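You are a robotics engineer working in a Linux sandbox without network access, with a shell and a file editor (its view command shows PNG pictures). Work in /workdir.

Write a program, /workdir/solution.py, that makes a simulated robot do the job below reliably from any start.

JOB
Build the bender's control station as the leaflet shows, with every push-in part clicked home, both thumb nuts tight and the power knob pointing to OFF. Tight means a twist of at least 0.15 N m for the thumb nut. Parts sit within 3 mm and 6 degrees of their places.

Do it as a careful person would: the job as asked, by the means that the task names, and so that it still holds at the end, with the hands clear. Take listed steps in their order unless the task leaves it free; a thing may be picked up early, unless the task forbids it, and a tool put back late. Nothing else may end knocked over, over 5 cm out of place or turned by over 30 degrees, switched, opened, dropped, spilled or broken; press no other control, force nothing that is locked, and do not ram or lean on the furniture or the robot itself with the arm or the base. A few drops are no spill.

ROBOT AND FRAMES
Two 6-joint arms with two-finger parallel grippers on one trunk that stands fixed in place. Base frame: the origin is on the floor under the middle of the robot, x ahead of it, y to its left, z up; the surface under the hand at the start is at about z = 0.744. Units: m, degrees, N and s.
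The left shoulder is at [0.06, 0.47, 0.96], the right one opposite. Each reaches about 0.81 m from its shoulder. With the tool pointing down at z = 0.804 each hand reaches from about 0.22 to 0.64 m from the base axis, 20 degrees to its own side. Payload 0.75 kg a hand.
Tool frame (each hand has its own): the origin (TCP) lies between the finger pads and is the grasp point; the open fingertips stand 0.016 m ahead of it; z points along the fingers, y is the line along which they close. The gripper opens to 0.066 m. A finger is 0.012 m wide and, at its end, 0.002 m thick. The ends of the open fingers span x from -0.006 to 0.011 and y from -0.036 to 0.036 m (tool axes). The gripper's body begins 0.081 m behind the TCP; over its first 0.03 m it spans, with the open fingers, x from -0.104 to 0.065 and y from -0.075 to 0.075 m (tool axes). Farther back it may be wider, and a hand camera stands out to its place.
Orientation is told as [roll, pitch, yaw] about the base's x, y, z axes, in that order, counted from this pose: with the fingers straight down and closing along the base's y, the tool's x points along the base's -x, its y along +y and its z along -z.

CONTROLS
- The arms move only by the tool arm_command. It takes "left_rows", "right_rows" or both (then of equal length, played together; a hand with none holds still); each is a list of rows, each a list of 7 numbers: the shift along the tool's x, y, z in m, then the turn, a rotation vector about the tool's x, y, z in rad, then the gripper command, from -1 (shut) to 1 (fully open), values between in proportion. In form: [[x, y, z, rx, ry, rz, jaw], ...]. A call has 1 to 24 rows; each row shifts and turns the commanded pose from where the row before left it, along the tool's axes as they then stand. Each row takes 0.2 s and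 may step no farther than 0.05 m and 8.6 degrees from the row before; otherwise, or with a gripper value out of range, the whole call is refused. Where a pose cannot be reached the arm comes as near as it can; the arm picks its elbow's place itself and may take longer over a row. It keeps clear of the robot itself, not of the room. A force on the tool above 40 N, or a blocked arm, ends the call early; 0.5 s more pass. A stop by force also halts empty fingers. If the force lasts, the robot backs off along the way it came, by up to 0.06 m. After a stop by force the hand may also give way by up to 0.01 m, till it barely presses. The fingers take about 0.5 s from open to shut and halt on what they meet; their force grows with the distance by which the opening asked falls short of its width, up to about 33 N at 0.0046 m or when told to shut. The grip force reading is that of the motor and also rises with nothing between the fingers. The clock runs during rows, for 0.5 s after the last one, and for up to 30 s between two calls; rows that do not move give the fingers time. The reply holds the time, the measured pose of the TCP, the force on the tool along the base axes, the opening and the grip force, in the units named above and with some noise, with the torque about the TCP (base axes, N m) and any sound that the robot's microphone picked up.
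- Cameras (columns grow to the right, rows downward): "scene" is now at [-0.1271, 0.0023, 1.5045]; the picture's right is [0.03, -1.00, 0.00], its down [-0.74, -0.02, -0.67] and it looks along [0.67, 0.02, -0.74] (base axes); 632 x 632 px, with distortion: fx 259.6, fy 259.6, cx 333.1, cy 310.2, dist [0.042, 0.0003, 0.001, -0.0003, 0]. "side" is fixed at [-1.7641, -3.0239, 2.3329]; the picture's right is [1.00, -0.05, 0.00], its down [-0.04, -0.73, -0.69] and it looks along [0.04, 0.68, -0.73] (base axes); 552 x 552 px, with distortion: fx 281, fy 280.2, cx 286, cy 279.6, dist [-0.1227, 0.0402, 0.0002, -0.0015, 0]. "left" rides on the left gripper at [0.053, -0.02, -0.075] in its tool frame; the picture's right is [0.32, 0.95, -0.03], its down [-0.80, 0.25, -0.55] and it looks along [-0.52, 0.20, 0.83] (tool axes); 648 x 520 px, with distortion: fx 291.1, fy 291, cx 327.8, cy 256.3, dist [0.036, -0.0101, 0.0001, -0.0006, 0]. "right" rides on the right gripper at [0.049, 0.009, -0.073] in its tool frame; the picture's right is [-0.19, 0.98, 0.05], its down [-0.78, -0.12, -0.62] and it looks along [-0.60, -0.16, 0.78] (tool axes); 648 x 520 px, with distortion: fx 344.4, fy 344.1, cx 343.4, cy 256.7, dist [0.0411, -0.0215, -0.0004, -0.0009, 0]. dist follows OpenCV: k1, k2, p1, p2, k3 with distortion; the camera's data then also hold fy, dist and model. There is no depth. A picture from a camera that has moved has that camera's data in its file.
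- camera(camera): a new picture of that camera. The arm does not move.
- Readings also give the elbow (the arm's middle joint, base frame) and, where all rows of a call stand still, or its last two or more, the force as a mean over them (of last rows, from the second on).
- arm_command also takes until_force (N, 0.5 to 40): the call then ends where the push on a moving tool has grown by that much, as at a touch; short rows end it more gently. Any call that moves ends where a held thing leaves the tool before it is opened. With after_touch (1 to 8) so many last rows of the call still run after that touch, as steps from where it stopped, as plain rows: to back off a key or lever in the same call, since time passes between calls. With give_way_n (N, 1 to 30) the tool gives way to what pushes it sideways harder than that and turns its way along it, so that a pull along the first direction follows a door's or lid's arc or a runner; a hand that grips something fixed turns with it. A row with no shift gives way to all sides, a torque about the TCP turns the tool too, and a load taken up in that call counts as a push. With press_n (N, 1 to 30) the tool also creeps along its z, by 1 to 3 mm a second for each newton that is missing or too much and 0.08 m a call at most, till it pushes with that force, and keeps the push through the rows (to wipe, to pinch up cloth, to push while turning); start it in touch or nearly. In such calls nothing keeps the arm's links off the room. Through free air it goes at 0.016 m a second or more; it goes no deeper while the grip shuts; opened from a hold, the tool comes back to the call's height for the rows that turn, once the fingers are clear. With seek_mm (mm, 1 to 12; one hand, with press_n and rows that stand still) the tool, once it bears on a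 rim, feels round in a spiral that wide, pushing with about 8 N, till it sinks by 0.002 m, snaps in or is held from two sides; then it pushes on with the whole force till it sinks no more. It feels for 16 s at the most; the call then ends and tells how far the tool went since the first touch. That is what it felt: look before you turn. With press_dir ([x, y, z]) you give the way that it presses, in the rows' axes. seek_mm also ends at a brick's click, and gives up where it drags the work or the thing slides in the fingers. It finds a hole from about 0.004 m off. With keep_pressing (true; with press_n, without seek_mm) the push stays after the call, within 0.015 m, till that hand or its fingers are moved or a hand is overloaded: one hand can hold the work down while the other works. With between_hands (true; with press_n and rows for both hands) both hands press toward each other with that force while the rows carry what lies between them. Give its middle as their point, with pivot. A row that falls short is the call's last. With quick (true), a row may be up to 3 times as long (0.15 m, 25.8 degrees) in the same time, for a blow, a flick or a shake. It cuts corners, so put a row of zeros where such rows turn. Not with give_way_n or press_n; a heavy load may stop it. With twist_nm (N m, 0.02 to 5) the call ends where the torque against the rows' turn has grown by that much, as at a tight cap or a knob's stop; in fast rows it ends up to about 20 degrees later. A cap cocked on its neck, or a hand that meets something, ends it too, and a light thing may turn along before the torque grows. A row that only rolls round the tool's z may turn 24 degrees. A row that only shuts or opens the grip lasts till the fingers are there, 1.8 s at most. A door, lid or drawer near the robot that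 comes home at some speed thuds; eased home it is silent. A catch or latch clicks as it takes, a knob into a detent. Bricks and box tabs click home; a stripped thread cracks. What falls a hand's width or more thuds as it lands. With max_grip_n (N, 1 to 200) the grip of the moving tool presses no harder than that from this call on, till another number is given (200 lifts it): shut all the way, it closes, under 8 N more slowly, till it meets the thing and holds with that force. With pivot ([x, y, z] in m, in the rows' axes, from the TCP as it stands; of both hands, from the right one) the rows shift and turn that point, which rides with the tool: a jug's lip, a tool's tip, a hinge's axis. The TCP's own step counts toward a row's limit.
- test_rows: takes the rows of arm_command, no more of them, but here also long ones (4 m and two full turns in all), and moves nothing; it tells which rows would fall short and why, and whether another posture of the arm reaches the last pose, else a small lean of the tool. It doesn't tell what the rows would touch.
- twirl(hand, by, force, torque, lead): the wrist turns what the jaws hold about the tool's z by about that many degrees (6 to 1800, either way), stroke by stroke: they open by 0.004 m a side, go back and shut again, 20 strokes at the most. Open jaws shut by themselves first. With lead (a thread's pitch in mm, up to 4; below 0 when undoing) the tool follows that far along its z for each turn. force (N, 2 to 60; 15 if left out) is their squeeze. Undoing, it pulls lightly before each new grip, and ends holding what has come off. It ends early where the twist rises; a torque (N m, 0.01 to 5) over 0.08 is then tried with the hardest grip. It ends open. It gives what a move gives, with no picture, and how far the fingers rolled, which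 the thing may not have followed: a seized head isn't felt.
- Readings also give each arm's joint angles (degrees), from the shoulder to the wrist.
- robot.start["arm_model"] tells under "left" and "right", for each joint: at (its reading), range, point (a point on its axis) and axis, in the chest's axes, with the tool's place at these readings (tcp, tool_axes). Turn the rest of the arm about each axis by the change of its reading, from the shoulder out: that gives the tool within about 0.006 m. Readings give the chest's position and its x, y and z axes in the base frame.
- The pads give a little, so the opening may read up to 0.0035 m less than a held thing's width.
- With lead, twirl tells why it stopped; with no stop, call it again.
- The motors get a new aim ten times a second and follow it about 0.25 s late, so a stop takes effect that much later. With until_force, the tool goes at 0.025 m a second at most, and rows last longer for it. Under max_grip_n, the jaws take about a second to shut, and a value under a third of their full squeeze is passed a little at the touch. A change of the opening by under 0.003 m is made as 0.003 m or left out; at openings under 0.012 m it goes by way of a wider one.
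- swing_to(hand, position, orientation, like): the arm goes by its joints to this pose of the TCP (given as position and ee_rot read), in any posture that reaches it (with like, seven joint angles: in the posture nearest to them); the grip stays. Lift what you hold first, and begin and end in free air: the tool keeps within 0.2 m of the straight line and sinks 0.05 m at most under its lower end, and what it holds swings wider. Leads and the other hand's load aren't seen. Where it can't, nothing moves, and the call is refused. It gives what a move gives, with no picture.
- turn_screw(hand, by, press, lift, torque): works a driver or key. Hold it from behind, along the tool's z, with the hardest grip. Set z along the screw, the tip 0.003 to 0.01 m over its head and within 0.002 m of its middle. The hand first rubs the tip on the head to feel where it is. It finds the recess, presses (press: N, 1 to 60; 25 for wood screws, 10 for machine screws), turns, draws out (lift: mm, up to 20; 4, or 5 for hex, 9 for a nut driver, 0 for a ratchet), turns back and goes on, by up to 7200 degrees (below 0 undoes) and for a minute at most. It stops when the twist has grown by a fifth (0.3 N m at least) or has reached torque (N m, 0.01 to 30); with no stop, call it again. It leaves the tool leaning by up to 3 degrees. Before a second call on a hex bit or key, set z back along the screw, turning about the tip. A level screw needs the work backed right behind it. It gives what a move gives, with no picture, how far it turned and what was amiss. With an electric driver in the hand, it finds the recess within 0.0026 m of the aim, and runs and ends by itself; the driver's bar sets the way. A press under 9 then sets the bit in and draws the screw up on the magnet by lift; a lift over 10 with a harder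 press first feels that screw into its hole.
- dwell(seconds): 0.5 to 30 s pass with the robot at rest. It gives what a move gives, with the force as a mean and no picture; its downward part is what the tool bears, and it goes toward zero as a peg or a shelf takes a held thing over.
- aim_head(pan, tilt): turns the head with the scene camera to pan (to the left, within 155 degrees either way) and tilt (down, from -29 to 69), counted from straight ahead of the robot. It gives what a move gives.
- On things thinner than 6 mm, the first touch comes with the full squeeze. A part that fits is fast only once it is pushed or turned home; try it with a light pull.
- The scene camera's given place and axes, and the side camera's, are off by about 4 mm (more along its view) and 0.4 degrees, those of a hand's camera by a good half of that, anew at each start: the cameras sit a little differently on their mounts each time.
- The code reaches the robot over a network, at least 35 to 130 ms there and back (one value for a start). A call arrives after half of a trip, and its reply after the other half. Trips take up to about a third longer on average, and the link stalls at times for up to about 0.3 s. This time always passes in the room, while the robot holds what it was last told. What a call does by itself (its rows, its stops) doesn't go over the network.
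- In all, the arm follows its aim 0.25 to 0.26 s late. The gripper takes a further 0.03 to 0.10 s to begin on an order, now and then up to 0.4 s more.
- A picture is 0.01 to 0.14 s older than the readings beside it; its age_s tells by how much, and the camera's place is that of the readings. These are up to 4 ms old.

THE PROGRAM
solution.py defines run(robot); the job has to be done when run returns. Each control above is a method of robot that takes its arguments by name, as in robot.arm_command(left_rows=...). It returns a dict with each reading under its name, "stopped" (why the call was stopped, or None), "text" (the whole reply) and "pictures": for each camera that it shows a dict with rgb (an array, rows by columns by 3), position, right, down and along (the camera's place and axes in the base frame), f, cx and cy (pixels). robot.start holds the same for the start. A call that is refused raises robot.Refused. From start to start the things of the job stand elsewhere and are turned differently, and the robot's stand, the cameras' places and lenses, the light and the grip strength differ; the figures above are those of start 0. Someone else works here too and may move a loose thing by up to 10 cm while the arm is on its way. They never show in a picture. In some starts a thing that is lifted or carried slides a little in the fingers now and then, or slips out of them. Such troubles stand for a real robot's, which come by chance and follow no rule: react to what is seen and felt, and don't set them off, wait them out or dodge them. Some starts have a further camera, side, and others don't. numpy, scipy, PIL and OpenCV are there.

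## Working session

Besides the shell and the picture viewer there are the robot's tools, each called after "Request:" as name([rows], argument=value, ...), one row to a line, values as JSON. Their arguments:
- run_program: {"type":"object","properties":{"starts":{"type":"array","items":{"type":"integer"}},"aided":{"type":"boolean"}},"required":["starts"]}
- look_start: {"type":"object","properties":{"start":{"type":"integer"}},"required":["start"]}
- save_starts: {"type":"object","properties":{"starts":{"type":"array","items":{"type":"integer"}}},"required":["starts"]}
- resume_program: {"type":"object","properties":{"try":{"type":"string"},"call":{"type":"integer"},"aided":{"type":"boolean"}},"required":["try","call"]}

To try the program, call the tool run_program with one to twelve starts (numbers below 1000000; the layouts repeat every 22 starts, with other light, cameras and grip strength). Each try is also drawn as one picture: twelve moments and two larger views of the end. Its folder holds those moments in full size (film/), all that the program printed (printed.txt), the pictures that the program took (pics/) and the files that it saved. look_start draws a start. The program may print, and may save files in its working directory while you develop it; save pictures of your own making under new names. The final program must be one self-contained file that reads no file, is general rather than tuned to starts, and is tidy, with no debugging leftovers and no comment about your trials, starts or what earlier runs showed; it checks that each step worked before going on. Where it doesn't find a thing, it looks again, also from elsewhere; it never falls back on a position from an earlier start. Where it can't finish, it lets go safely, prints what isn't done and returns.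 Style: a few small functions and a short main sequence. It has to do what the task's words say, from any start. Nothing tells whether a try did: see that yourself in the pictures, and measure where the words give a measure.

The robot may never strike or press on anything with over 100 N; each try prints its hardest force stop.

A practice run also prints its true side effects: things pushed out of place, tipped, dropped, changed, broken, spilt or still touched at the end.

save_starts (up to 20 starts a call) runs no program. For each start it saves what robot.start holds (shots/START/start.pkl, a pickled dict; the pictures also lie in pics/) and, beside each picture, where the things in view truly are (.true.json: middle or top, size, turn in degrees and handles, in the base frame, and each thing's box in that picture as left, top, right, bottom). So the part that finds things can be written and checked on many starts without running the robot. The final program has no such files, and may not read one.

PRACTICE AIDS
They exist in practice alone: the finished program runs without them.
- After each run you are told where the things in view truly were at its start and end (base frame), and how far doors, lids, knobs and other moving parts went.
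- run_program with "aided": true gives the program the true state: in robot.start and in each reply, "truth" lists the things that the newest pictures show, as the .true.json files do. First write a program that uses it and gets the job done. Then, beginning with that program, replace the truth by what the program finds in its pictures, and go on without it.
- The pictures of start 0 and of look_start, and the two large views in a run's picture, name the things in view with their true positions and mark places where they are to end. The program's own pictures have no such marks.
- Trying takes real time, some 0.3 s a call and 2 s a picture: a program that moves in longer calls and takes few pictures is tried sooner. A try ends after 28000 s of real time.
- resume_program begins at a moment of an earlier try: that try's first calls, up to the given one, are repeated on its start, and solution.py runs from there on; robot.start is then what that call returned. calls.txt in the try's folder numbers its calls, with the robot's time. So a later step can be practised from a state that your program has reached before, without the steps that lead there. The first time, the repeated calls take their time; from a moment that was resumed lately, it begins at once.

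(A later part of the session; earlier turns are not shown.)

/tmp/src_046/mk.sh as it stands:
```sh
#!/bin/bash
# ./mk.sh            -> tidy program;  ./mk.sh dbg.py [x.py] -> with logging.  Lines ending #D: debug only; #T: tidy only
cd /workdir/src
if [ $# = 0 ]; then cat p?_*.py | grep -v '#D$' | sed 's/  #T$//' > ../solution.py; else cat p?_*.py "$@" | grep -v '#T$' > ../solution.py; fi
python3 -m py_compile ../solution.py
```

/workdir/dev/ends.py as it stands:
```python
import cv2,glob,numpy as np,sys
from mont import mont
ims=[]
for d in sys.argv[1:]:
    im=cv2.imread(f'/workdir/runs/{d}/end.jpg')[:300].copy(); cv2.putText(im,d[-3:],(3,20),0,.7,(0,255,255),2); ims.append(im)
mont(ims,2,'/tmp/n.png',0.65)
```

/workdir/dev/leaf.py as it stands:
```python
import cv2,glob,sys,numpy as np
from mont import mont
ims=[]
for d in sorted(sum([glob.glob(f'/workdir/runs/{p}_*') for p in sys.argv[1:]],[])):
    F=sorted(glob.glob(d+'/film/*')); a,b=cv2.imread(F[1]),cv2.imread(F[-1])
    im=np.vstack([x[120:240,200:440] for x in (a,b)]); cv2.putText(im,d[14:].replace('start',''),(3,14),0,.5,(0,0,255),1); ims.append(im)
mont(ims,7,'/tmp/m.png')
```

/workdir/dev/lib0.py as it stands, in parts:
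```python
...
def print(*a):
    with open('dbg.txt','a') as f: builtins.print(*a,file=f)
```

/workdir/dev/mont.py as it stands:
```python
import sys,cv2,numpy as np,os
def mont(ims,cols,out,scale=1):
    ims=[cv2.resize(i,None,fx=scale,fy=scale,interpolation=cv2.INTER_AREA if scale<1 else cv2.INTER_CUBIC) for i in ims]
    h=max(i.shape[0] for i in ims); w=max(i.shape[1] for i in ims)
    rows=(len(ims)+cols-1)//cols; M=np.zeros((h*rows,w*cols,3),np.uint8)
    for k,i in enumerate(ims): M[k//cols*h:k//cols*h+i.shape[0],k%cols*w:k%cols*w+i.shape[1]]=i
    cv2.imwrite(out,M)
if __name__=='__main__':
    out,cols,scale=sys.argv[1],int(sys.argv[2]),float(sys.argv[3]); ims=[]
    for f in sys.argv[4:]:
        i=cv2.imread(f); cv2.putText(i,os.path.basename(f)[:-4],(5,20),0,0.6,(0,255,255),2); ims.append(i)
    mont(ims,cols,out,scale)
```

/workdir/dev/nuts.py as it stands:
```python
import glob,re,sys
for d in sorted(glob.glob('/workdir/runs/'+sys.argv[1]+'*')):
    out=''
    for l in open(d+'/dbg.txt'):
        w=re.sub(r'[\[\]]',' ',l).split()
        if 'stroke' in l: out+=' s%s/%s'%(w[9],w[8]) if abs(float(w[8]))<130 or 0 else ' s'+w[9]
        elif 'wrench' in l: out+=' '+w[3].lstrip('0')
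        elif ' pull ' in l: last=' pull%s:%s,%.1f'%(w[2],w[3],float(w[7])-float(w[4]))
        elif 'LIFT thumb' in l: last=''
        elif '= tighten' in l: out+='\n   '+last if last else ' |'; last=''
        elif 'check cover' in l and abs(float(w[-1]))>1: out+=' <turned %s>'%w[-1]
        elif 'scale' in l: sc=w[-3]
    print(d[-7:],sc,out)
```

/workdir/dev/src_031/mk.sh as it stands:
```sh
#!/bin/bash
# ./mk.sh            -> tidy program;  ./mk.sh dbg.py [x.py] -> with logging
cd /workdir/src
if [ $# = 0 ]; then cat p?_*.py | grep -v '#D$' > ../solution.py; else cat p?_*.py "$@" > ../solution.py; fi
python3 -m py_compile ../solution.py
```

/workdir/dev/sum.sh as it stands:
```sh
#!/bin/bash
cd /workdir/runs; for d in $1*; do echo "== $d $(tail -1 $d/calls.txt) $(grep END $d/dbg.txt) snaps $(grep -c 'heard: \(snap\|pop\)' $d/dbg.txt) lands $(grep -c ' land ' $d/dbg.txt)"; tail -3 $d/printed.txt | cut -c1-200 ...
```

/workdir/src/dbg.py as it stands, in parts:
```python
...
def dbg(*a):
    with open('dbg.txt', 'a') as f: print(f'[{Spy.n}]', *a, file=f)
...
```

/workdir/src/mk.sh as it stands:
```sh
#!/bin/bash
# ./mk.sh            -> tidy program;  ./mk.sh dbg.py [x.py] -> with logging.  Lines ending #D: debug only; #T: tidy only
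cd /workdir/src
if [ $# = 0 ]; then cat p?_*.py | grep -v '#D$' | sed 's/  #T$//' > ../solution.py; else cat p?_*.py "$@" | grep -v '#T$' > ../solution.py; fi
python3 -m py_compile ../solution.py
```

```bash
cd /workdir/dev; cat > t62.py <<'E'
import glob,re,numpy as np
for f in sorted(glob.glob('/workdir/runs/05[24]*/dbg.txt')):
    E=np.array([[float(x) for x in re.findall(r'\[([^\]]*)\]',l)[1].split()[:3]] for l in open(f) if ' gripped ' in l])
    if len(E): print(f.split('/')[-2],len(E),'z',np.percentile(E[:,2],[0,50,100]).round(1),'|x|max %.1f |y|max %.1f'%tuple(abs(E[:,:2]).max(0)))
E
python3 t62.py; cd ../src; ./mk.sh dbg.py; rm -rf ../runs/*/pics; df -h /workdir | tail -1
```

```text
052_start112 22 z [-0.3  0.5  1.5] |x|max 2.0 |y|max 1.5
052_start901 28 z [-0.8  0.3  1.2] |x|max 0.8 |y|max 1.3
052_start902 8 z [-3.1  0.6  2. ] |x|max 2.4 |y|max 1.6
052_start903 25 z [-0.3  0.3  3. ] |x|max 2.2 |y|max 1.8
052_start904 17 z [-1.   0.   0.8] |x|max 1.1 |y|max 1.3
052_start905 22 z [-0.9  0.6  2.4] |x|max 2.4 |y|max 1.7
052_start906 25 z [-0.7  0.2  2.3] |x|max 1.5 |y|max 2.2
052_start924 19 z [-4.1  0.1  1.5] |x|max 3.5 |y|max 1.9
052_start974 21 z [-1.4  0.2  3. ] |x|max 2.0 |y|max 1.5
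052_start977 23 z [-0.7  0.   1.8] |x|max 2.1 |y|max 1.6
054_start136 27 z [-0.6  0.6  2.5] |x|max 2.2 |y|max 2.1
054_start137 28 z [-0.9  0.2  1.2] |x|max 2.2 |y|max 1.2
054_start138 20 z [-0.5  0.5  2.1] |x|max 1.2 |y|max 1.9
054_start139 21 z [-0.7  0.1  1.4] |x|max 2.3 |y|max 1.6
054_start140 22 z [-0.7  0.5  2.2] |x|max 2.0 |y|max 1.5
054_start141 22 z [-0.5  0.3  1.2] |x|max 1.3 |y|max 1.6
054_start142 25 z [-1.4  0.2  1.5] |x|max 1.7 |y|max 1.9
054_start143 20 z [-0.9  0.6  2.3] |x|max 2.5 |y|max 2.1
054_start144 22 z [-0.5  0.5  3.8] |x|max 2.5 |y|max 2.1
054_start145 21 z [-0.1  0.4  1.4] |x|max 1.0 |y|max 1.4
054_start146 22 z [-1.   0.3  2.4] |x|max 1.7 |y|max 1.4
054_start147 17 z [-0.6  0.4  1.3] |x|max 1.9 |y|max 1.3
/dev/vda        252G   56G   26G  69% /
```

Request:
run_program(starts=[148,149,150,151,152,153,154,155,157,158,159,160])

```text
start 148: the program ran to its end; ended at 2743 s after 1533 calls; force stops 0; side effects: none; picture: runs/057_start148/film.png
truly, at the start (base frame, m): control station base middle [0.481, 0.053, 0.773], turned -65.0 degrees; control station cover middle [0.684, 0.351, 0.772], turned -98.0 degrees; plug-in relay middle [0.64, -0.137, 0.759], turned -43.0 degrees; plug-in relay middle [0.507, -0.229, 0.759], turned 0.0 degrees; fuse carrier middle [0.481, -0.109, 0.754], turned 98.0 degrees; fuse carrier middle [0.6, -0.21, 0.754], turned -144.0 degrees; fuse carrier middle [0.559, -0.284, 0.754], turned -115.0 degrees; green contact block middle [0.557, -0.129, 0.756], turned -112.0 degrees; green contact block middle [0.32, -0.263, 0.756], turned -66.0 degrees; red contact block middle [0.329, -0.142, 0.756], turned 39.0 degrees; green button cap middle [0.507, -0.329, 0.749], turned -86.0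 degrees; black button cap middle [0.516, 0.319, 0.749], turned -70.0 degrees; stop button cap middle [0.618, -0.334, 0.754], turned -78.0 degrees; power knob middle [0.624, -0.257, 0.753], turned -105.0 degrees; pilot bulb middle [0.44, 0.326, 0.748], turned -69.0 degrees; lamp lens middle [0.483, 0.264, 0.75], turned -40.0 degrees
truly, at the end (base frame, m): control station base middle [0.316, 0.034, 0.773], turned -84.0 degrees; control station cover middle [0.316, 0.034, 0.778], turned -84.0 degrees; green button cap middle [0.293, 0.052, 0.811], turned 30.0 degrees; black button cap middle [0.298, 0.01, 0.811], turned 72.0 degrees; stop button cap middle [0.303, -0.032, 0.816], turned -116.0 degrees; power knob middle [0.29, 0.095, 0.815], turned -82.0 degrees; lamp lens middle [0.348, 0.037, 0.815], turned -76.0 degrees; thumb nut middle [0.357, -0.056, 0.808], turned -1.0 degrees; thumb nut middle [0.336, 0.131, 0.808], turned -53.0 degrees
The control station is built.

start 149: the program ran to its end; ended at 2466 s after 1411 calls; force stops 0; side effects: none; picture: runs/057_start149/film.png
truly, at the start (base frame, m): control station base middle [0.48, 0.094, 0.779], turned -85.0 degrees; control station cover middle [0.59, 0.438, 0.777], turned -72.0 degrees; plug-in relay middle [0.524, -0.23, 0.763], turned -5.0 degrees; plug-in relay middle [0.628, -0.16, 0.763], turned -89.0 degrees; fuse carrier middle [0.348, -0.312, 0.758], turned -30.0 degrees; fuse carrier middle [0.445, 0.486, 0.758], turned 105.0 degrees; fuse carrier middle [0.509, -0.093, 0.758], turned 131.0 degrees; green contact block middle [0.357, -0.004, 0.761], turned -100.0 degrees; green contact block middle [0.384, -0.129, 0.761], turned -93.0 degrees;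 red contact block middle [0.6, -0.205, 0.761], turned -46.0 degrees; green button cap middle [0.45, 0.323, 0.753], turned -60.0 degrees; black button cap middle [0.586, -0.068, 0.753], turned -60.0 degrees; stop button cap middle [0.515, -0.303, 0.758], turned -87.0 degrees; power knob middle [0.639, -0.264, 0.757], turned -108.0 degrees; pilot bulb middle [0.545, -0.18, 0.752], turned -132.0 degrees; lamp lens middle [0.476, -0.224, 0.753], turned -72.0 degrees
truly, at the end (base frame, m): control station base middle [0.31, 0.003, 0.779], turned -87.0 degrees; control station cover middle [0.309, 0.002, 0.783], turned -87.0 degrees; plug-in relay middle [0.338, 0.066, 0.775], turned -86.0 degrees; plug-in relay middle [0.34, 0.023, 0.774], turned -86.0 degrees; fuse carrier middle [0.342, -0.015, 0.769], turned -86.0 degrees; green contact block middle [0.282, 0.024, 0.772], turned 94.0 degrees; green contact block middle [0.285, -0.022, 0.772], turned 93.0 degrees; red contact block middle [0.287, -0.068, 0.772], turned 94.0 degrees; green button cap middle [0.286, 0.024, 0.82], turned -177.0 degrees; black button cap middle [0.288, -0.022, 0.82], turned 49.0 degrees; stop button cap middle [0.291, -0.068, 0.825], turned -115.0 degrees; power knob middle [0.285, 0.07, 0.824], turned -86.0 degrees; lamp lens middle [0.344, 0.004, 0.824], turned 77.0 degrees; thumb nut middle [0.336, 0.107, 0.817], turned -30.0 degrees; thumb nut middle [0.348, -0.097, 0.817], turned 64.0 degrees
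The control station is built.

start 150: the program ran to its end; ended at 2618 s after 1465 calls; force stops 0; side effects: none; picture: runs/057_start150/film.png
truly, at the start (base frame, m): control station base middle [0.439, 0.15, 0.772], turned -85.0 degrees; control station cover middle [0.615, 0.465, 0.771], turned -85.0 degrees; plug-in relay middle [0.489, -0.049, 0.757], turned -147.0 degrees; plug-in relay middle [0.587, -0.136, 0.757], turned -111.0 degrees; fuse carrier middle [0.445, -0.105, 0.751], turned 96.0 degrees; fuse carrier middle [0.515, -0.106, 0.751], turned -111.0 degrees; fuse carrier middle [0.396, -0.091, 0.751], turned 70.0 degrees; green contact block middle [0.7, -0.245, 0.754], turned -29.0 degrees; green contact block middle [0.592, 0.101, 0.754], turned 62.0 degrees; red contact block middle [0.603, -0.075, 0.754], turned -23.0 degrees; green button cap middle [0.405, 0.432, 0.746], turned -91.0 degrees; black button cap middle [0.7, -0.167, 0.746], turned -55.0 degrees; stop button cap middle [0.518, -0.162, 0.751], turned -92.0 degrees; power knob middle [0.433, -0.206, 0.75], turned -88.0 degrees; pilot bulb middle [0.371, 0.361, 0.745], turned -64.0 degrees; lamp lens middle [0.334, -0.153, 0.747], turned -79.0 degrees
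truly, at the end (base frame, m): control station base middle [0.309, 0.033, 0.772], turned -89.0 degrees; control station cover middle [0.309, 0.033, 0.777], turned -89.0 degrees; green button cap middle [0.286, 0.056, 0.814], turned 91.0 degrees; black button cap middle [0.287, 0.009, 0.814], turned -145.0 degrees; stop button cap middle [0.287, -0.037, 0.819], turned 58.0 degrees; power knob middle [0.287, 0.102, 0.818], turned -88.0 degrees; lamp lens middle [0.344, 0.033, 0.818], turned 73.0 degrees; thumb nut middle [0.343, -0.07, 0.811], turned -86.0 degrees; thumb nut middle [0.34, 0.136, 0.811], turned 154.0 degrees
The control station is built.

start 151: the program ran to its end; ended at 2307 s after 1317 calls; force stops 0; side effects: none; picture: runs/057_start151/film.png
truly, at the start (base frame, m): control station base middle [0.455, 0.08, 0.783], turned -94.0 degrees; control station cover middle [0.581, 0.386, 0.782], turned -100.0 degrees; plug-in relay middle [0.456, -0.155, 0.768], turned -10.0 degrees; plug-in relay middle [0.653, -0.098, 0.768], turned -114.0 degrees; fuse carrier middle [0.416, -0.192, 0.763], turned 105.0 degrees; fuse carrier middle [0.433, -0.224, 0.763], turned 120.0 degrees; fuse carrier middle [0.505, -0.236, 0.763], turned -91.0 degrees; green contact block middle [0.596, -0.097, 0.766], turned -166.0 degrees; green contact block middle [0.612, -0.14, 0.766], turned -75.0 degrees; red contact block middle [0.617, 0.015, 0.766], turned -99.0 degrees; green button cap middle [0.379, -0.255, 0.758], turned -61.0 degrees; black button cap middle [0.454, 0.229, 0.758], turned -62.0 degrees; stop button cap middle [0.662, -0.201, 0.763], turned -58.0 degrees; power knob middle [0.381, 0.367, 0.762], turned -128.0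 degrees; pilot bulb middle [0.465, -0.342, 0.758], turned -96.0 degrees; lamp lens middle [0.539, -0.163, 0.759], turned -77.0 degrees
truly, at the end (base frame, m): control station base middle [0.307, 0.004, 0.783], turned -88.0 degrees; control station cover middle [0.307, 0.003, 0.788], turned -88.0 degrees; green button cap middle [0.285, 0.024, 0.823], turned 137.0 degrees; black button cap middle [0.286, -0.02, 0.823], turned 121.0 degrees; stop button cap middle [0.287, -0.064, 0.828], turned 95.0 degrees; power knob middle [0.285, 0.068, 0.827], turned -88.0 degrees; lamp lens middle [0.34, 0.004, 0.827], turned 151.0 degrees; thumb nut middle [0.335, 0.102, 0.82], turned -66.0 degrees; thumb nut middle [0.341, -0.093, 0.82], turned 32.0 degrees
The control station is built.

start 152: the program ran to its end; ended at 2391 s after 1377 calls; force stops 0; side effects: none; picture: runs/057_start152/film.png
truly, at the start (base frame, m): control station base middle [0.476, -0.05, 0.776], turned -64.0 degrees; control station cover middle [0.618, 0.311, 0.774], turned -87.0 degrees; plug-in relay middle [0.374, -0.348, 0.759], turned 0.0 degrees; plug-in relay middle [0.564, -0.362, 0.759], turned 15.0 degrees; fuse carrier middle [0.493, 0.304, 0.753], turned -110.0 degrees; fuse carrier middle [0.719, -0.388, 0.753], turned -168.0 degrees; fuse carrier middle [0.507, -0.276, 0.753], turned -89.0 degrees; green contact block middle [0.45, -0.235, 0.757], turned -85.0 degrees; green contact block middle [0.636, -0.365, 0.757], turned 144.0 degrees; red contact block middle [0.443, -0.328, 0.757], turned -78.0 degrees; green button cap middle [0.453, -0.42, 0.748], turned -83.0 degrees; black button cap middle [0.602, -0.28, 0.748], turned -61.0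 degrees; stop button cap middle [0.722, -0.282, 0.753], turned -82.0 degrees; power knob middle [0.636, -0.141, 0.752], turned -93.0 degrees; pilot bulb middle [0.584, -0.239, 0.747], turned -80.0 degrees; lamp lens middle [0.345, 0.351, 0.749], turned -91.0 degrees
truly, at the end (base frame, m): control station base middle [0.317, -0.034, 0.776], turned -80.0 degrees; control station cover middle [0.317, -0.035, 0.78], turned -79.0 degrees; plug-in relay middle [0.338, 0.035, 0.771], turned -80.0 degrees; green button cap middle [0.289, -0.016, 0.819], turned -55.0 degrees; black button cap middle [0.298, -0.063, 0.819], turned -124.0 degrees; stop button cap middle [0.307, -0.11, 0.824], turned 167.0 degrees; power knob middle [0.282, 0.032, 0.823], turned -79.0 degrees; lamp lens middle [0.353, -0.028, 0.823], turned 148.0 degrees; thumb nut middle [0.37, -0.133, 0.815], turned -156.0 degrees; thumb nut middle [0.331, 0.077, 0.815], turned 104.0 degrees
The control station is built.

start 153: the program ran to its end; ended at 2616 s after 1506 calls; force stops 0; side effects: none; picture: runs/057_start153/film.png
truly, at the start (base frame, m): control station base middle [0.501, 0.07, 0.767], turned -75.0 degrees; control station cover middle [0.546, 0.424, 0.766], turned -87.0 degrees; plug-in relay middle [0.542, -0.13, 0.752], turned -154.0 degrees; plug-in relay middle [0.535, -0.363, 0.752], turned 29.0 degrees; fuse carrier middle [0.38, -0.278, 0.747], turned -57.0 degrees; fuse carrier middle [0.38, -0.027, 0.747], turned -89.0 degrees; fuse carrier middle [0.548, -0.171, 0.747], turned -86.0 degrees; green contact block middle [0.405, 0.47, 0.749], turned 84.0 degrees; green contact block middle [0.602, -0.16, 0.749], turned 128.0 degrees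; red contact block middle [0.417, -0.111, 0.749], turned -52.0 degrees; green button cap middle [0.402, -0.182, 0.742], turned -72.0 degrees; black button cap middle [0.577, -0.272, 0.742], turned -78.0 degrees; stop button cap middle [0.579, -0.086, 0.747], turned -35.0 degrees; power knob middle [0.637, -0.233, 0.746], turned -111.0 degrees; pilot bulb middle [0.249, 0.353, 0.741], turned -103.0 degrees; lamp lens middle [0.546, -0.21, 0.743], turned -90.0 degrees
truly, at the end (base frame, m): control station base middle [0.308, 0.002, 0.767], turned -86.0 degrees; control station cover middle [0.308, 0.002, 0.771], turned -86.0 degrees; green button cap middle [0.286, 0.022, 0.806], turned -38.0 degrees; black button cap middle [0.289, -0.022, 0.806], turned 61.0 degrees; stop button cap middle [0.292, -0.065, 0.811], turned 59.0 degrees; power knob middle [0.284, 0.066, 0.81], turned -87.0 degrees; lamp lens middle [0.341, 0.004, 0.81], turned -56.0 degrees; thumb nut middle [0.346, -0.093, 0.803], turned -88.0 degrees; thumb nut middle [0.333, 0.102, 0.803], turned 77.0 degrees
The control station is built.

start 154: the program ran to its end; ended at 2668 s after 1495 calls; force stops 0; side effects: none; picture: runs/057_start154/film.png
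truly, at the start (base frame, m): control station base middle [0.535, 0.02, 0.782], turned -100.0 degrees; control station cover middle [0.572, 0.31, 0.781], turned -77.0 degrees; plug-in relay middle [0.423, -0.074, 0.766], turned 150.0 degrees; plug-in relay middle [0.51, -0.259, 0.766], turned 177.0 degrees; fuse carrier middle [0.555, -0.175, 0.761], turned -172.0 degrees; fuse carrier middle [0.51, -0.219, 0.761], turned -66.0 degrees; fuse carrier middle [0.557, -0.279, 0.761], turned -58.0 degrees; green contact block middle [0.575, -0.219, 0.764], turned 93.0 degrees; green contact block middle [0.626, -0.146, 0.764], turned -6.0 degrees; red contact block middle [0.343, -0.209, 0.764], turned -94.0 degrees; green button cap middle [0.388, -0.387, 0.756], turned -99.0 degrees; black button cap middle [0.373, 0.239, 0.756], turned -118.0 degrees; stop button cap middle [0.515, -0.318, 0.761], turned -78.0 degrees; power knob middle [0.352, 0.365, 0.76], turned -80.0 degrees; pilot bulb middle [0.292, 0.3, 0.755], turned -44.0 degrees; lamp lens middle [0.583, -0.344, 0.757], turned -76.0 degrees
truly, at the end (base frame, m): control station base middle [0.325, -0.036, 0.782], turned -85.0 degrees; control station cover middle [0.325, -0.036, 0.787], turned -84.0 degrees; plug-in relay middle [0.35, 0.029, 0.778], turned -84.0 degrees; plug-in relay middle [0.354, -0.014, 0.778], turned 96.0 degrees; fuse carrier middle [0.363, -0.105, 0.772], turned 95.0 degrees; fuse carrier middle [0.358, -0.052, 0.772], turned 95.0 degrees; fuse carrier middle [0.361, -0.078, 0.772], turned 95.0 degrees; green contact block middle [0.296, -0.015, 0.775], turned -84.0 degrees; green contact block middle [0.3, -0.061, 0.775], turned 96.0 degrees; red contact block middle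 [0.305, -0.107, 0.775], turned -85.0 degrees; green button cap middle [0.3, -0.015, 0.823], turned 57.0 degrees; black button cap middle [0.305, -0.061, 0.823], turned -38.0 degrees; stop button cap middle [0.309, -0.107, 0.828], turned -26.0 degrees; power knob middle [0.298, 0.031, 0.827], turned -84.0 degrees; lamp lens middle [0.359, -0.033, 0.827], turned 48.0 degrees; thumb nut middle [0.347, 0.069, 0.82], turned -123.0 degrees
The control station is built.

start 155: the program ran to its end; ended at 2596 s after 1467 calls; force stops 0; side effects: none; picture: runs/057_start155/film.png
truly, at the start (base frame, m): control station base middle [0.448, 0.147, 0.78], turned -79.0 degrees; control station cover middle [0.508, 0.462, 0.778], turned -87.0 degrees; plug-in relay middle [0.552, -0.142, 0.763], turned -60.0 degrees; plug-in relay middle [0.623, -0.101, 0.763], turned -89.0 degrees; fuse carrier middle [0.533, -0.055, 0.757], turned -53.0 degrees; fuse carrier middle [0.415, -0.032, 0.757], turned 108.0 degrees; fuse carrier middle [0.703, -0.219, 0.757], turned 5.0 degrees; green contact block middle [0.572, -0.086, 0.761], turned 105.0 degrees; green contact block middle [0.638, -0.184, 0.761], turned 35.0 degrees; red contact block middle [0.372, -0.07, 0.761], turned -106.0 degrees; green button cap middle [0.47, -0.203, 0.752], turned -64.0 degrees; black button cap middle [0.518, -0.111, 0.752], turned -89.0 degrees; stop button cap middle [0.435, -0.095, 0.757], turned -64.0 degrees; power knob middle [0.57, 0.009, 0.756], turned -100.0 degrees; pilot bulb middle [0.374, 0.375, 0.752], turned -71.0 degrees; lamp lens middle [0.249, 0.48, 0.753], turned -86.0 degrees
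truly, at the end (base frame, m): control station base middle [0.313, 0.029, 0.78], turned -83.0 degrees; control station cover middle [0.312, 0.029, 0.785], turned -83.0 degrees; green button cap middle [0.286, 0.05, 0.823], turned -55.0 degrees; black button cap middle [0.291, 0.002, 0.823], turned -22.0 degrees; stop button cap middle [0.297, -0.047, 0.829], turned -148.0 degrees; power knob middle [0.282, 0.098, 0.828], turned -83.0 degrees; lamp lens middle [0.349, 0.033, 0.828], turned -5.0 degrees; thumb nut middle [0.334, 0.14, 0.82], turned -107.0 degrees; thumb nut middle [0.36, -0.074, 0.82], turned -19.0 degrees
The control station is built.

start 157: the program ran to its end; ended at 2493 s after 1417 calls; force stops 0; side effects: none; picture: runs/057_start157/film.png
truly, at the start (base frame, m): control station base middle [0.526, 0.007, 0.78], turned -73.0 degrees; control station cover middle [0.602, 0.304, 0.779], turned -112.0 degrees; plug-in relay middle [0.56, -0.179, 0.764], turned -109.0 degrees; plug-in relay middle [0.513, -0.287, 0.764], turned 24.0 degrees; fuse carrier middle [0.608, -0.273, 0.758], turned 175.0 degrees; fuse carrier middle [0.6, -0.224, 0.758], turned -107.0 degrees; fuse carrier middle [0.66, -0.251, 0.758], turned 179.0 degrees; green contact block middle [0.338, -0.122, 0.762], turned -113.0 degrees; green contact block middle [0.379, -0.208, 0.762], turned -102.0 degrees; red contact block middle [0.396, -0.316, 0.762], turned -81.0 degrees; green button cap middle [0.403, 0.331, 0.753], turned -88.0 degrees; black button cap middle [0.464, 0.248, 0.753], turned -90.0 degrees; stop button cap middle [0.596, -0.37, 0.758], turned -118.0 degrees; power knob middle [0.634, -0.181, 0.757], turned -80.0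 degrees; pilot bulb middle [0.515, -0.359, 0.753], turned -80.0 degrees; lamp lens middle [0.393, -0.14, 0.754], turned -99.0 degrees
truly, at the end (base frame, m): control station base middle [0.298, -0.004, 0.78], turned -82.0 degrees; control station cover middle [0.298, -0.005, 0.785], turned -82.0 degrees; green button cap middle [0.272, 0.015, 0.823], turned -51.0 degrees; black button cap middle [0.279, -0.032, 0.823], turned -112.0 degrees; stop button cap middle [0.286, -0.079, 0.828], turned -64.0 degrees; power knob middle [0.266, 0.062, 0.827], turned -80.0 degrees; lamp lens middle [0.334, 0.0, 0.827], turned -36.0 degrees; thumb nut middle [0.347, -0.104, 0.819], turned -84.0 degrees; thumb nut middle [0.316, 0.105, 0.819], turned 160.0 degrees
The control station is built.

start 158: the program ran to its end; ended at 2474 s after 1448 calls; force stops 0; side effects: none; picture: runs/057_start158/film.png
truly, at the start (base frame, m): control station base middle [0.472, 0.18, 0.785], turned -69.0 degrees; control station cover middle [0.583, 0.371, 0.784], turned -83.0 degrees; plug-in relay middle [0.673, 0.155, 0.769], turned -97.0 degrees; plug-in relay middle [0.636, 0.01, 0.769], turned -80.0 degrees; fuse carrier middle [0.539, -0.038, 0.763], turned -98.0 degrees; fuse carrier middle [0.382, 0.313, 0.763], turned 66.0 degrees; fuse carrier middle [0.45, 0.516, 0.763], turned 146.0 degrees; green contact block middle [0.389, -0.105, 0.766], turned -57.0 degrees; green contact block middle [0.477, -0.099, 0.766], turned -72.0 degrees; red contact block middle [0.391, -0.012, 0.766], turned -95.0 degrees; green button cap middle [0.493, -0.138, 0.758], turned -30.0 degrees; black button cap middle [0.715, -0.189, 0.758], turned -85.0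 degrees; stop button cap middle [0.459, -0.215, 0.763], turned -98.0 degrees; power knob middle [0.593, -0.115, 0.762], turned -56.0 degrees; pilot bulb middle [0.667, -0.067, 0.758], turned -64.0 degrees; lamp lens middle [0.624, -0.066, 0.759], turned -89.0 degrees
truly, at the end (base frame, m): control station base middle [0.318, 0.0, 0.785], turned -87.0 degrees; control station cover middle [0.318, -0.001, 0.79], turned -87.0 degrees; green button cap middle [0.294, 0.021, 0.827], turned 17.0 degrees; black button cap middle [0.296, -0.025, 0.827], turned 125.0 degrees; stop button cap middle [0.299, -0.072, 0.832], turned -96.0 degrees; power knob middle [0.293, 0.068, 0.831], turned -87.0 degrees; lamp lens middle [0.353, 0.001, 0.831], turned 18.0 degrees; thumb nut middle [0.346, 0.105, 0.823], turned 123.0 degrees; thumb nut middle [0.356, -0.102, 0.823], turned 32.0 degrees
The control station is built.

start 159: the program ran to its end; ended at 2577 s after 1504 calls; force stops 0; side effects: none; picture: runs/057_start159/film.png
truly, at the start (base frame, m): control station base middle [0.574, -0.019, 0.769], turned -105.0 degrees; control station cover middle [0.629, 0.256, 0.768], turned -104.0 degrees; plug-in relay middle [0.595, -0.188, 0.754], turned -102.0 degrees; plug-in relay middle [0.395, -0.238, 0.754], turned 6.0 degrees; fuse carrier middle [0.443, -0.258, 0.749], turned -52.0 degrees; fuse carrier middle [0.356, -0.073, 0.749], turned 71.0 degrees; fuse carrier middle [0.419, 0.326, 0.749], turned -115.0 degrees; green contact block middle [0.529, -0.243, 0.752], turned 70.0 degrees; green contact block middle [0.697, -0.296, 0.752], turned -113.0 degrees; red contact block middle [0.584, -0.29, 0.752], turned -170.0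 degrees; green button cap middle [0.389, -0.369, 0.744], turned -110.0 degrees; black button cap middle [0.54, -0.332, 0.744], turned -124.0 degrees; stop button cap middle [0.64, -0.352, 0.749], turned -138.0 degrees; power knob middle [0.484, -0.305, 0.748], turned -89.0 degrees; pilot bulb middle [0.411, 0.378, 0.744], turned -124.0 degrees; lamp lens middle [0.521, -0.173, 0.745], turned -115.0 degrees
truly, at the end (base frame, m): control station base middle [0.328, 0.0, 0.769], turned -86.0 degrees; control station cover middle [0.328, 0.0, 0.774], turned -86.0 degrees; plug-in relay middle [0.357, 0.019, 0.765], turned -87.0 degrees; plug-in relay middle [0.354, 0.06, 0.765], turned -87.0 degrees; fuse carrier middle [0.359, -0.016, 0.76], turned 93.0 degrees; fuse carrier middle [0.361, -0.041, 0.76], turned 94.0 degrees; fuse carrier middle [0.362, -0.067, 0.76], turned -86.0 degrees; green contact block middle [0.301, 0.021, 0.763], turned 93.0 degrees; red contact block middle [0.307, -0.067, 0.763], turned 94.0 degrees; green button cap middle [0.306, 0.02, 0.808], turned -61.0 degrees; black button cap middle [0.308, -0.023, 0.808], turned 42.0 degrees; stop button cap middle [0.311, -0.067, 0.813], turned 152.0 degrees; power knob middle [0.304, 0.064, 0.812], turned -86.0 degrees; pilot bulb middle [0.361, 0.002, 0.808], turned -46.0 degrees; lamp lens middle [0.361, 0.002, 0.812], turned 175.0 degrees; thumb nut middle [0.365, -0.095, 0.805], turned -14.0 degrees
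The control station is built.

start 160: the program ran to its end; ended at 2220 s after 1283 calls; force stops 0; side effects: none; picture: runs/057_start160/film.png
truly, at the start (base frame, m): control station base middle [0.455, -0.076, 0.785], turned -108.0 degrees; control station cover middle [0.666, 0.202, 0.784], turned -97.0 degrees; plug-in relay middle [0.619, -0.266, 0.771], turned -136.0 degrees; plug-in relay middle [0.428, -0.289, 0.771], turned 130.0 degrees; fuse carrier middle [0.497, 0.289, 0.765], turned -46.0 degrees; fuse carrier middle [0.494, -0.3, 0.765], turned -122.0 degrees; fuse carrier middle [0.366, -0.267, 0.765], turned 122.0 degrees; green contact block middle [0.481, -0.343, 0.768], turned 78.0 degrees; green contact block middle [0.616, -0.36, 0.768], turned 140.0 degrees; red contact block middle [0.563, -0.225, 0.768], turned -81.0 degrees; green button cap middle [0.255, -0.426, 0.761], turned -77.0 degrees; black button cap middle [0.543, -0.474, 0.761], turned -78.0 degrees; stop button cap middle [0.622, -0.416, 0.765], turned -69.0 degrees; power knob middle [0.525, -0.392, 0.764], turned -107.0 degrees; pilot bulb middle [0.418, 0.114, 0.76], turned -88.0 degrees; lamp lens middle [0.514, -0.26, 0.761], turned -66.0 degrees
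truly, at the end (base frame, m): control station base middle [0.31, 0.0, 0.785], turned -92.0 degrees; control station cover middle [0.311, 0.0, 0.79], turned -92.0 degrees; green button cap middle [0.29, 0.023, 0.824], turned -64.0 degrees; black button cap middle [0.289, -0.021, 0.824], turned 25.0 degrees; stop button cap middle [0.287, -0.064, 0.829], turned 155.0 degrees; power knob middle [0.293, 0.066, 0.828], turned -93.0 degrees; lamp lens middle [0.343, -0.001, 0.828], turned 82.0 degrees; thumb nut middle [0.338, -0.097, 0.821], turned 60.0 degrees; thumb nut middle [0.344, 0.096, 0.821], turned -98.0 degrees
The control station is built.
```

```bash
cd /workdir/dev; ./sum.sh 057 2>&1 | cut -c1-260; python3 nuts.py 057 | cut -c1-200; python3 leaf.py 057
```

```text
== 057_start148 1533 2743.1 s swing_to [1531] END cpu 366 MB 795 snaps 14 lands 24
The control station is built.
[517]    >> stopped in row 4 (right hand): the held thing left the tool; the commanded pose is now the measured one
[523] TROUBLE the fuse carrier is not where it was
== 057_start149 1411 2466.0 s swing_to [1409] END cpu 291 MB 427 snaps 14 lands 18
The control station is built.
== 057_start150 1465 2617.8 s swing_to [1463] END cpu 317 MB 374 snaps 14 lands 21
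The control station is built.
[352] TROUBLE the relay is not where it was
== 057_start151 1317 2307.0 s swing_to [1315] END cpu 265 MB 372 snaps 14 lands 17
The control station is built.
== 057_start152 1377 2391.0 s swing_to [1375] END cpu 228 MB 362 snaps 14 lands 20
The control station is built.
[1087] TROUBLE the pilot bulb sits badly in the hand
== 057_start153 1506 2615.6 s swing_to [1504] END cpu 345 MB 439 snaps 14 lands 19
The control station is built.
[984]    >> stopped in row 6 (left hand): the held thing left the tool; the commanded pose is now the measured one
[984] TROUBLE the thumb nut is not where it was
== 057_start154 1495 2668.0 s swing_to [1493] END cpu 279 MB 425 snaps 14 lands 24
The control station is built.
[332] TROUBLE the relay is not where it was
[798] TROUBLE the green contact block does not go in
== 057_start155 1467 2595.9 s swing_to [1465] END cpu 367 MB 434 snaps 14 lands 18
The control station is built.
== 057_start157 1417 2492.8 s swing_to [1415] END cpu 284 MB 432 snaps 14 lands 17
The control station is built.
[338] TROUBLE the lamp lens is not where it was
[458] TROUBLE the hand does not get to the relay
== 057_start158 1448 2473.6 s swing_to [1446] END cpu 348 MB 398 snaps 14 lands 19
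The control station is built.
== 057_start159 1504 2577.2 s swing_to [1502] END cpu 279 MB 423 snaps 14 lands 17
The control station is built.
[1270] TROUBLE the lamp lens is not where it was
== 057_start160 1283 2219.7 s swing_to [1281] END cpu 260 MB 385 snaps 14 lands 17
The control station is built.
tart148 0.942 
    pull6:0.1,-4.1 s0.02 s0.05 s0.05 s0.03 | s-0.03 s0.04 s0.0 s-0.03 s-0.17/-11 | s-0.07 .17 .13 .03 .11 .22 .23 .29 .34 .41
    pull16:1.7,-3.0 <turned -1.28> s0.06 s0.04 | s0.04 s0.05 s0.04 s0.06 s0.03 s0.08 s-0.11/9 .18 .03 .2 .23 .28 .33 .37 .39
tart149 1.020 
    pull4:0.3,-4.1 s0.0 s0.02 s0.02 | s0.01 s0.02 | s-0.01 s-0.01 s0.04 s-0.2/-17 | s-0.2 .32 .29 .26 .23 .17 .14 .12 .1 .16 .24 .33 .36 .38
    pull6:0.2,-2.7 s0.01 s0.07 | s0.02 s0.04 s0.01 | s-0.01 s0.03 s0.04 s-0.09 .21 .31 .38 .44
tart150 1.030 
    pull4:0.3,-3.7 s0.08 s0.01 s0.06 s-0.01 | s0.05 s0.03 s0.03 s-0.22/-47 .34 .32 .29 .28 .23 .2 .09 .16 .25 .26 .28 .37 .38
    pull6:0.1,-3.2 s0.05 s0.03 | s-0.03 s-0.02 | s0.05 s0.07 s0.05 | s-0.2/63 .07 .18 .25 .31 .35 .4
tart151 0.977 
    pull6:0.2,-3.2 s0.04 s0.04 | s0.01 s0.04 s0.02 s0.06 | s0.04 s-0.17/93 .38 .4
    pull6:0.4,-3.7 s0.01 s0.02 | s0.02 s-0.01 s0.01 s0.05 s0.0 s-0.16/-88 .23 .24 .3 .32 .36 .37
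tart152 1.066 
    pull4:-0.0,-3.1 s0.03 s0.0 s0.01 s0.03 | s0.03 s0.05 | s0.05 s-0.08/-78 | s-0.18 .12 .24 .27 .36 .41
    pull10:0.1,-3.2 s0.04 s0.04 | s0.01 s0.04 s0.04 | s0.06 s0.04 s0.02 s-0.14/4 .15 .23 .3 .39 .38
tart153 0.974 
    pull4:-0.1,-4.3 s0.0 s0.04 s0.05 | s0.07 s0.04 s0.06 | s0.06 s0.05 s-0.26/119 .1 .15 .27 .37 .38
    pull4:-0.2,-2.9 s0.03 s0.06 | s0.03 s0.05 s0.01 s0.01 | s0.07 s0.0 s-0.2/-114 .07 .11 .09 .28 .37 .34
tart154 1.022 
    pull4:0.1,-3.3 s0.03 s0.01 s0.05 | s0.01 s0.01 | s0.03 s0.02 | s0.04 s-0.14/-20 | s-0.18 .38 .38
    pull4:0.3,-6.1 s0.03 s0.06 | s0.0 s0.04 | s0.01 s0.08 | s0.03 s0.0 s-0.19/22 | s-0.19/-126 .4 .39
tart155 1.078 
    pull4:0.4,-3.1 s0.06 s0.07 | s0.03 s0.03 | s0.01 s0.08 | s-0.12/113 .13 .16 .21 .28 .33 .37 .38
    pull18:0.2,-3.7 s0.05 s0.04 | <turned -1.12> s0.05 s0.05 | s0.01 s0.0 | s-0.19/-101 .25 .27 .3 .4 .38
tart157 1.050 
    pull6:-0.3,-2.8 s0.03 s-0.01 | <turned 1.06> s0.01 s0.03 | s0.01 s0.02 s0.01 | s-0.24/-33 .0 .12 .23 .27 .35 .36
    pull4:0.0,-2.6 s0.01 s0.03 | s0.03 s0.03 | s0.04 s0.03 | s0.06 s-0.32/27 | s-0.23/-128 .25 .32 .36 .39
tart158 1.031 
    pull6:0.5,-2.9 s0.03 s0.05 s0.08 s0.07 | s0.0 s0.06 s-0.2/-17 .4 .37
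    pull6:0.8,-3.3 s0.04 s0.03 | s0.01 s0.06 | <turned -1.13> s0.04 s0.04 | s0.04 s-0.31/-55 .18 .15 .17 .21 .22 .36 .4
tart159 0.969 
    pull4:0.2,-3.2 s0.02 s0.0 s0.07 | s0.03 s0.06 | s-0.13/-97 .19 .13 .11 .09 .16 .23 .3 .38 .32 .41 .43
    pull4:0.2,-2.7 s0.05 s0.02 | s0.03 s0.05 | s0.03 s-0.17 | s-0.17 .3 .31 .26 .24 .18 .21 .12 .1 .14 .2 .28 .37 .37
tart160 0.964 
    pull8:0.2,-4.0 s0.04 s0.03 | s0.0 s0.07 s0.07 s0.1 | s0.06 s0.04 | s-0.12/-1 .34 .38
    pull10:0.8,-2.8 s0.04 s0.09 | s0.04 s0.02 | s0.03 s0.05 | s0.01 s0.02 | s-0.14/2 .23 .23 .31 .32 .39 .36
```

View /tmp/m.png

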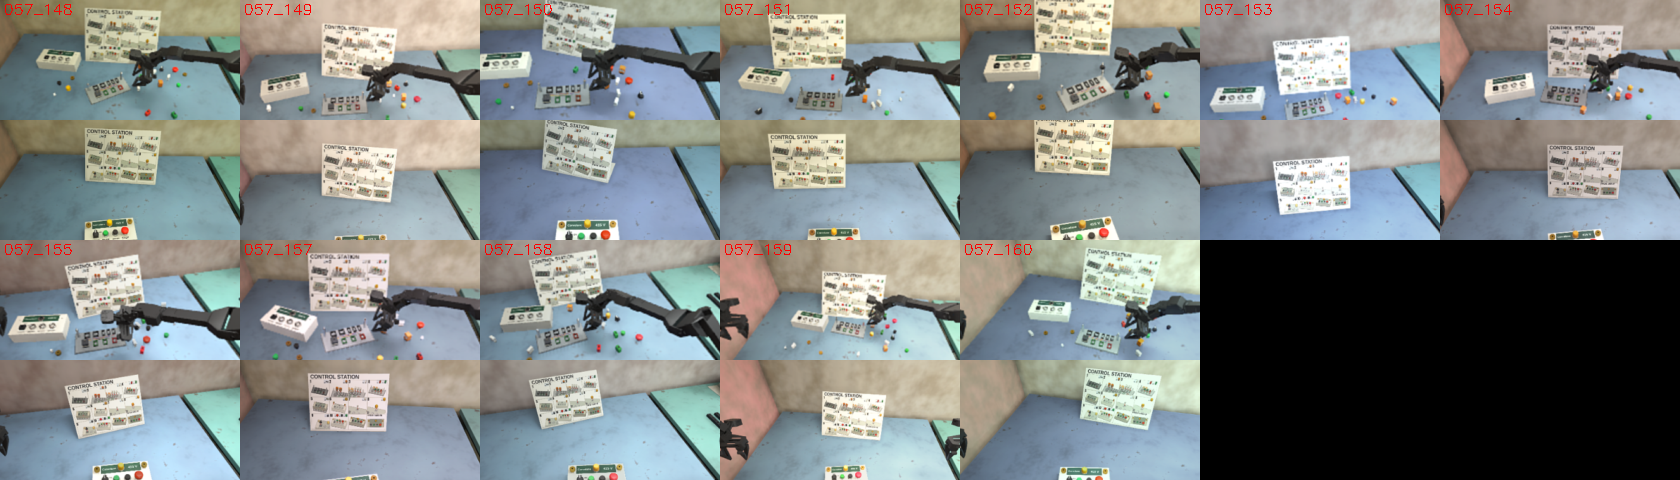

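```bash
cd /workdir/dev; python3 ends.py $(cd ../runs; ls -d 057_*); cd ../runs; grep "^\[\(107[0-9]\|108[0-9]\|109[0-9]\|110[0-9]\)\]" 057_start152/dbg.txt | cut -c1-140; echo; grep "^\[\(69[0-9]\|7[0-9][0-9]\|8[0-4][0-9]\)\]" 057_start154/dbg.txt | grep -v "press\|watch" | cut -c1-140; echo; grep "^\[\(4[3-7][0-9]\)\]" 057_start157/dbg.txt | grep -v "press\|watch" | cut -c1-140
```

```text
[1073]  grip [ 0.25 -0.05 -0.89  0.04  0.2   0.02] [-0.4 -0.7  1.7]
[1074]  gripped 11.8 of 13.4 [-0.04  0.09 -0.77  0.03 -0.   -0.08] N 33.1
[1075]  lifted pilot bulb [-0.9 -1.  -2.9]
[1076]  held pilot bulb 0.76 0.77  [-0.25 -0.15  0.01] [-0.35 -0.15  0.12 -0.03 -0.08  0.01] 11.8
[1082]  held pilot bulb 0.77 0.78  [ 0.05 -0.02 -0.  ] [-0.23 -0.05  0.43 -0.01 -0.02 -0.  ] 11.8
[1082]  check cover 0.82 [-1.38 -1.57 -2.07 -0.34  0.07 -0.06]
[1085]  watch 0.83 [ 0.32  2.45  1.48  0.19 -0.12 -0.04]
[1085]  gauge [ 2.03 -5.01 -4.  ] 2.40
[1087]   land early 0 [0.31 1.81 8.06] [-0.8 -0.1 10.2]
[1087] TROUBLE the pilot bulb sits badly in the hand
[1087] ===== fit pilot bulb (0, 34, 60) cpu 206
[1089]  held pilot bulb 0.55 0.67  [-0.01 -0.03 -0.06] [-1.32 -0.23  2.41 -0.06  0.11 -0.06] 11.8
[1096]  held pilot bulb 0.46 0.56  [-0.11 -0.21 -0.01] [-1.65 -0.34  2.6  -0.07  0.08 -0.07] 11.8
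[1100]  put [ 0.7   0.27  5.33  0.19 -0.25  0.37] [-6.  -1.  11.8]
[1104]  check pilot bulb 0.83 [-0.73 -0.64 -0.   -0.    0.    0.04]
[1105] LIFT pilot bulb [ 529. -431.  748.] right lean 0 [ 4. 40. 88.  0. 54.  2.]

[692]  gauge [ 1.41 -5.15 -4.  ] 2.19
[697]   land 1 [-0.35 -0.57] 2.8 -> [0.75 0.93] sunk 0.1 -6.5 2.4 [-1.4  0.   9.6]
[709]  held green contact block 0.76 0.80  [ 0.02 -0.06  0.15] [ 0.6   0.14 -1.02 -0.01 -0.09  0.16] 27.4
[709]  check base 0.80 [ 0.18 -0.04 -0.32  0.06 -0.   -0.02]
[712]  gauge [ 0.   -0.    0.01] 2.32
[717]   land 2 [-0.65 -0.21] 2.6 -> [0.51 0.51] sunk -0.5 -3.5 1.8 [ 0.  -1.2  5.9]
[729]  held green contact block 0.69 0.81  [0.22 0.56 0.01] [-1.06  0.21  2.17  0.02 -0.1  -0.  ] 27.4
[729]  check base 0.81 [ 0.11  0.05  0.29  0.04  0.03 -0.02]
[732]  gauge [-1.84  3.13  0.  ] 2.25
[735]   land 0 [0.32 0.61] 5.1 -> [0.57 0.41] sunk -0.2 -3.5 0.9 [-0.2 -2.   6.9]
[747]  held green contact block 0.79 0.81  [ 0.01  0.01 -0.03] [ 0.69  0.2  -1.21  0.02 -0.11  0.03] 27.4
[747]  check base 0.81 [-0.07  0.11 -0.16 -0.01 -0.01 -0.01]
[750]  gauge [ 0.   -0.    0.01] 2.37
[753]   land 0 [0.06 0.17] 5.3 -> [-0.66  1.42] sunk -0.6 -3.5 1.6 [-0.9 -1.9  8.7]
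[765]  held green contact block 0.78 0.81  [ 0.01 -0.   -0.01] [ 0.71  0.2  -1.23  0.02 -0.11  0.06] 27.4
[765]  check base 0.79 [ 0.14 -0.41  0.22  0.03  0.02  0.  ]
[768]  gauge [ 0. -0.  0.] 2.32
[771]   land 0 [ 0.14 -0.15] 4.1 -> [0.82 0.22] sunk -0.4 -3.5 1.1 [0.6 0.  4.9]
[783]  held green contact block 0.78 0.81  [ 0.   -0.01  0.02] [ 0.67  0.19 -1.2   0.02 -0.12  0.07] 27.4
[783]  check base 0.80 [-0.18  0.18 -0.11  0.01 -0.01  0.02]
[786]  gauge [-0.38  0.62  0.01] 2.36
[793]   land 4 [-0.9  -0.76] 2.9 -> [0.21 0.78] sunk 0.4 -3.5 1.9 [-2.4 -4.2  6.5]
[798] TROUBLE the green contact block does not go in
[798] ===== fit green contact block (22.5, -26, 10) cpu 234
[800]  held green contact block 0.73 0.80  [ 0.01 -0.02  0.05] [ 1.04  0.29 -1.8   0.04 -0.12  0.06] 27.4
[808]  held green contact block 0.77 0.83  [-0.01  0.   -0.03] [ 0.76  0.25 -1.34  0.02 -0.1  -0.05] 27.4
[814]  put [ 0.19  0.76 -0.02  0.44 -0.23 -0.05] [-3.3 -1.  11.3]
[818]  check green contact block 0.77 [ 2.37  3.36  0.    0.   -0.   -0.49]
[819] LIFT green contact block [ 587. -467.  764.] right lean 0 [ -0.  48.  69.   2.  64. -49.]
[824]  check green contact block 0.83 [-0.8  -0.88  0.   -0.    0.    0.01]
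[829]  grip [-0.52  0.37 -0.45  0.07 -0.09 -0.22] [ 2.2 -0.8  1.2]
[830]  gripped 27.4 of 27.8 [-0.46  0.46 -0.25  0.07 -0.1  -0.22] N 33.6
[831]  lifted green contact block [-2.2  0.7 -3.2]
[832]  held green contact block 0.81 0.82  [-0.6   0.03 -0.2 ] [-0.65  0.05 -0.08 -0.01 -0.27 -0.21] 27.4
[838]  held green contact block 0.54 0.73 SLID [ 0.84  0.27 -0.52] [-0.06  0.    2.49  0.02 -0.21 -0.15] 27.4
[838]  check base 0.73 [-0.24 -0.59 -0.11 -0.09  0.12  0.1 ]
[841]  gauge [-0.    0.   -0.01] 2.29
[845]   land 0 [0.04 0.2 ] 5.9 -> [0.18 1.06] sunk 4.0 -6.5 1.8 [0.9 1.6 2.3]
[849]    >> heard: snap

[432]  measure base left (220, 5, 70, 20) score 0.81 [ 0.52  0.02 -0.12  0.28  0.18 -0.11] scale 1.050 table 742.2
[435]  measure base left (220, 5, -70, -20) score 0.79 [ 0.1  -0.03 -0.53  0.29  0.09  0.09] scale 1.050 table 742.2
[440]  measure base right (230, 0, 0, 0) score 0.77 [-0.45  1.39 -0.   -0.08  0.63  0.01] scale 1.050 table 741.9
[443]  measure base right (220, 5, 70, 20) score 0.81 [ 0.08  0.05 -0.64  0.28  0.2   0.11] scale 1.050 table 741.6
[446]  measure base right (220, 5, -70, -20) score 0.80 [-0.01  0.38  0.14 -0.28  0.21  0.05] scale 1.050 table 741.8
[446] LIFT relay [ 527. -285.  764.] right lean 15 [24. 55. 57. -5. 86. -5.]
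[450]  check relay 0.89 [-1.52 -0.28  0.   -0.   -0.   -1.47]
[458]  grip [ -0.92   0.28 -10.11   0.08  -0.94   0.04] [0.8 0.3 1.1]
[458] TROUBLE the hand does not get to the relay
[458] ===== fit relay (-60, 31, 10) cpu 221
[459] LIFT relay [ 574. -176.  764.] right lean 15 [ 27.  52.  62.   8.  59. 128.]
[464]  check relay 0.91 [-1.44  0.65  0.   -0.   -0.    0.12]
[471]  grip [ 0.18 -1.53 -0.06  0.24  0.02 -0.07] [-6.7 -3.5  1.7]
[472]  gripped 22.1 of 22.8 [ 1.14 -0.5   0.06  0.17  0.13 -0.18] N 32.1
[473]  lifted relay [-0.6  0.7 -4. ]
[474]  held relay 0.66 0.74  [ 0.76  0.4  -0.55] [ 0.52  0.4   0.29 -0.16 -0.41 -0.58] 22.1
[479]  held relay 0.72 0.74  [ 0.23  0.15 -0.01] [ 0.41  0.13 -0.48  0.08 -0.02  0.17] 22.1
[479]  check base 0.74 [-0.37  0.03 -0.27 -0.12 -0.11  0.06]
```

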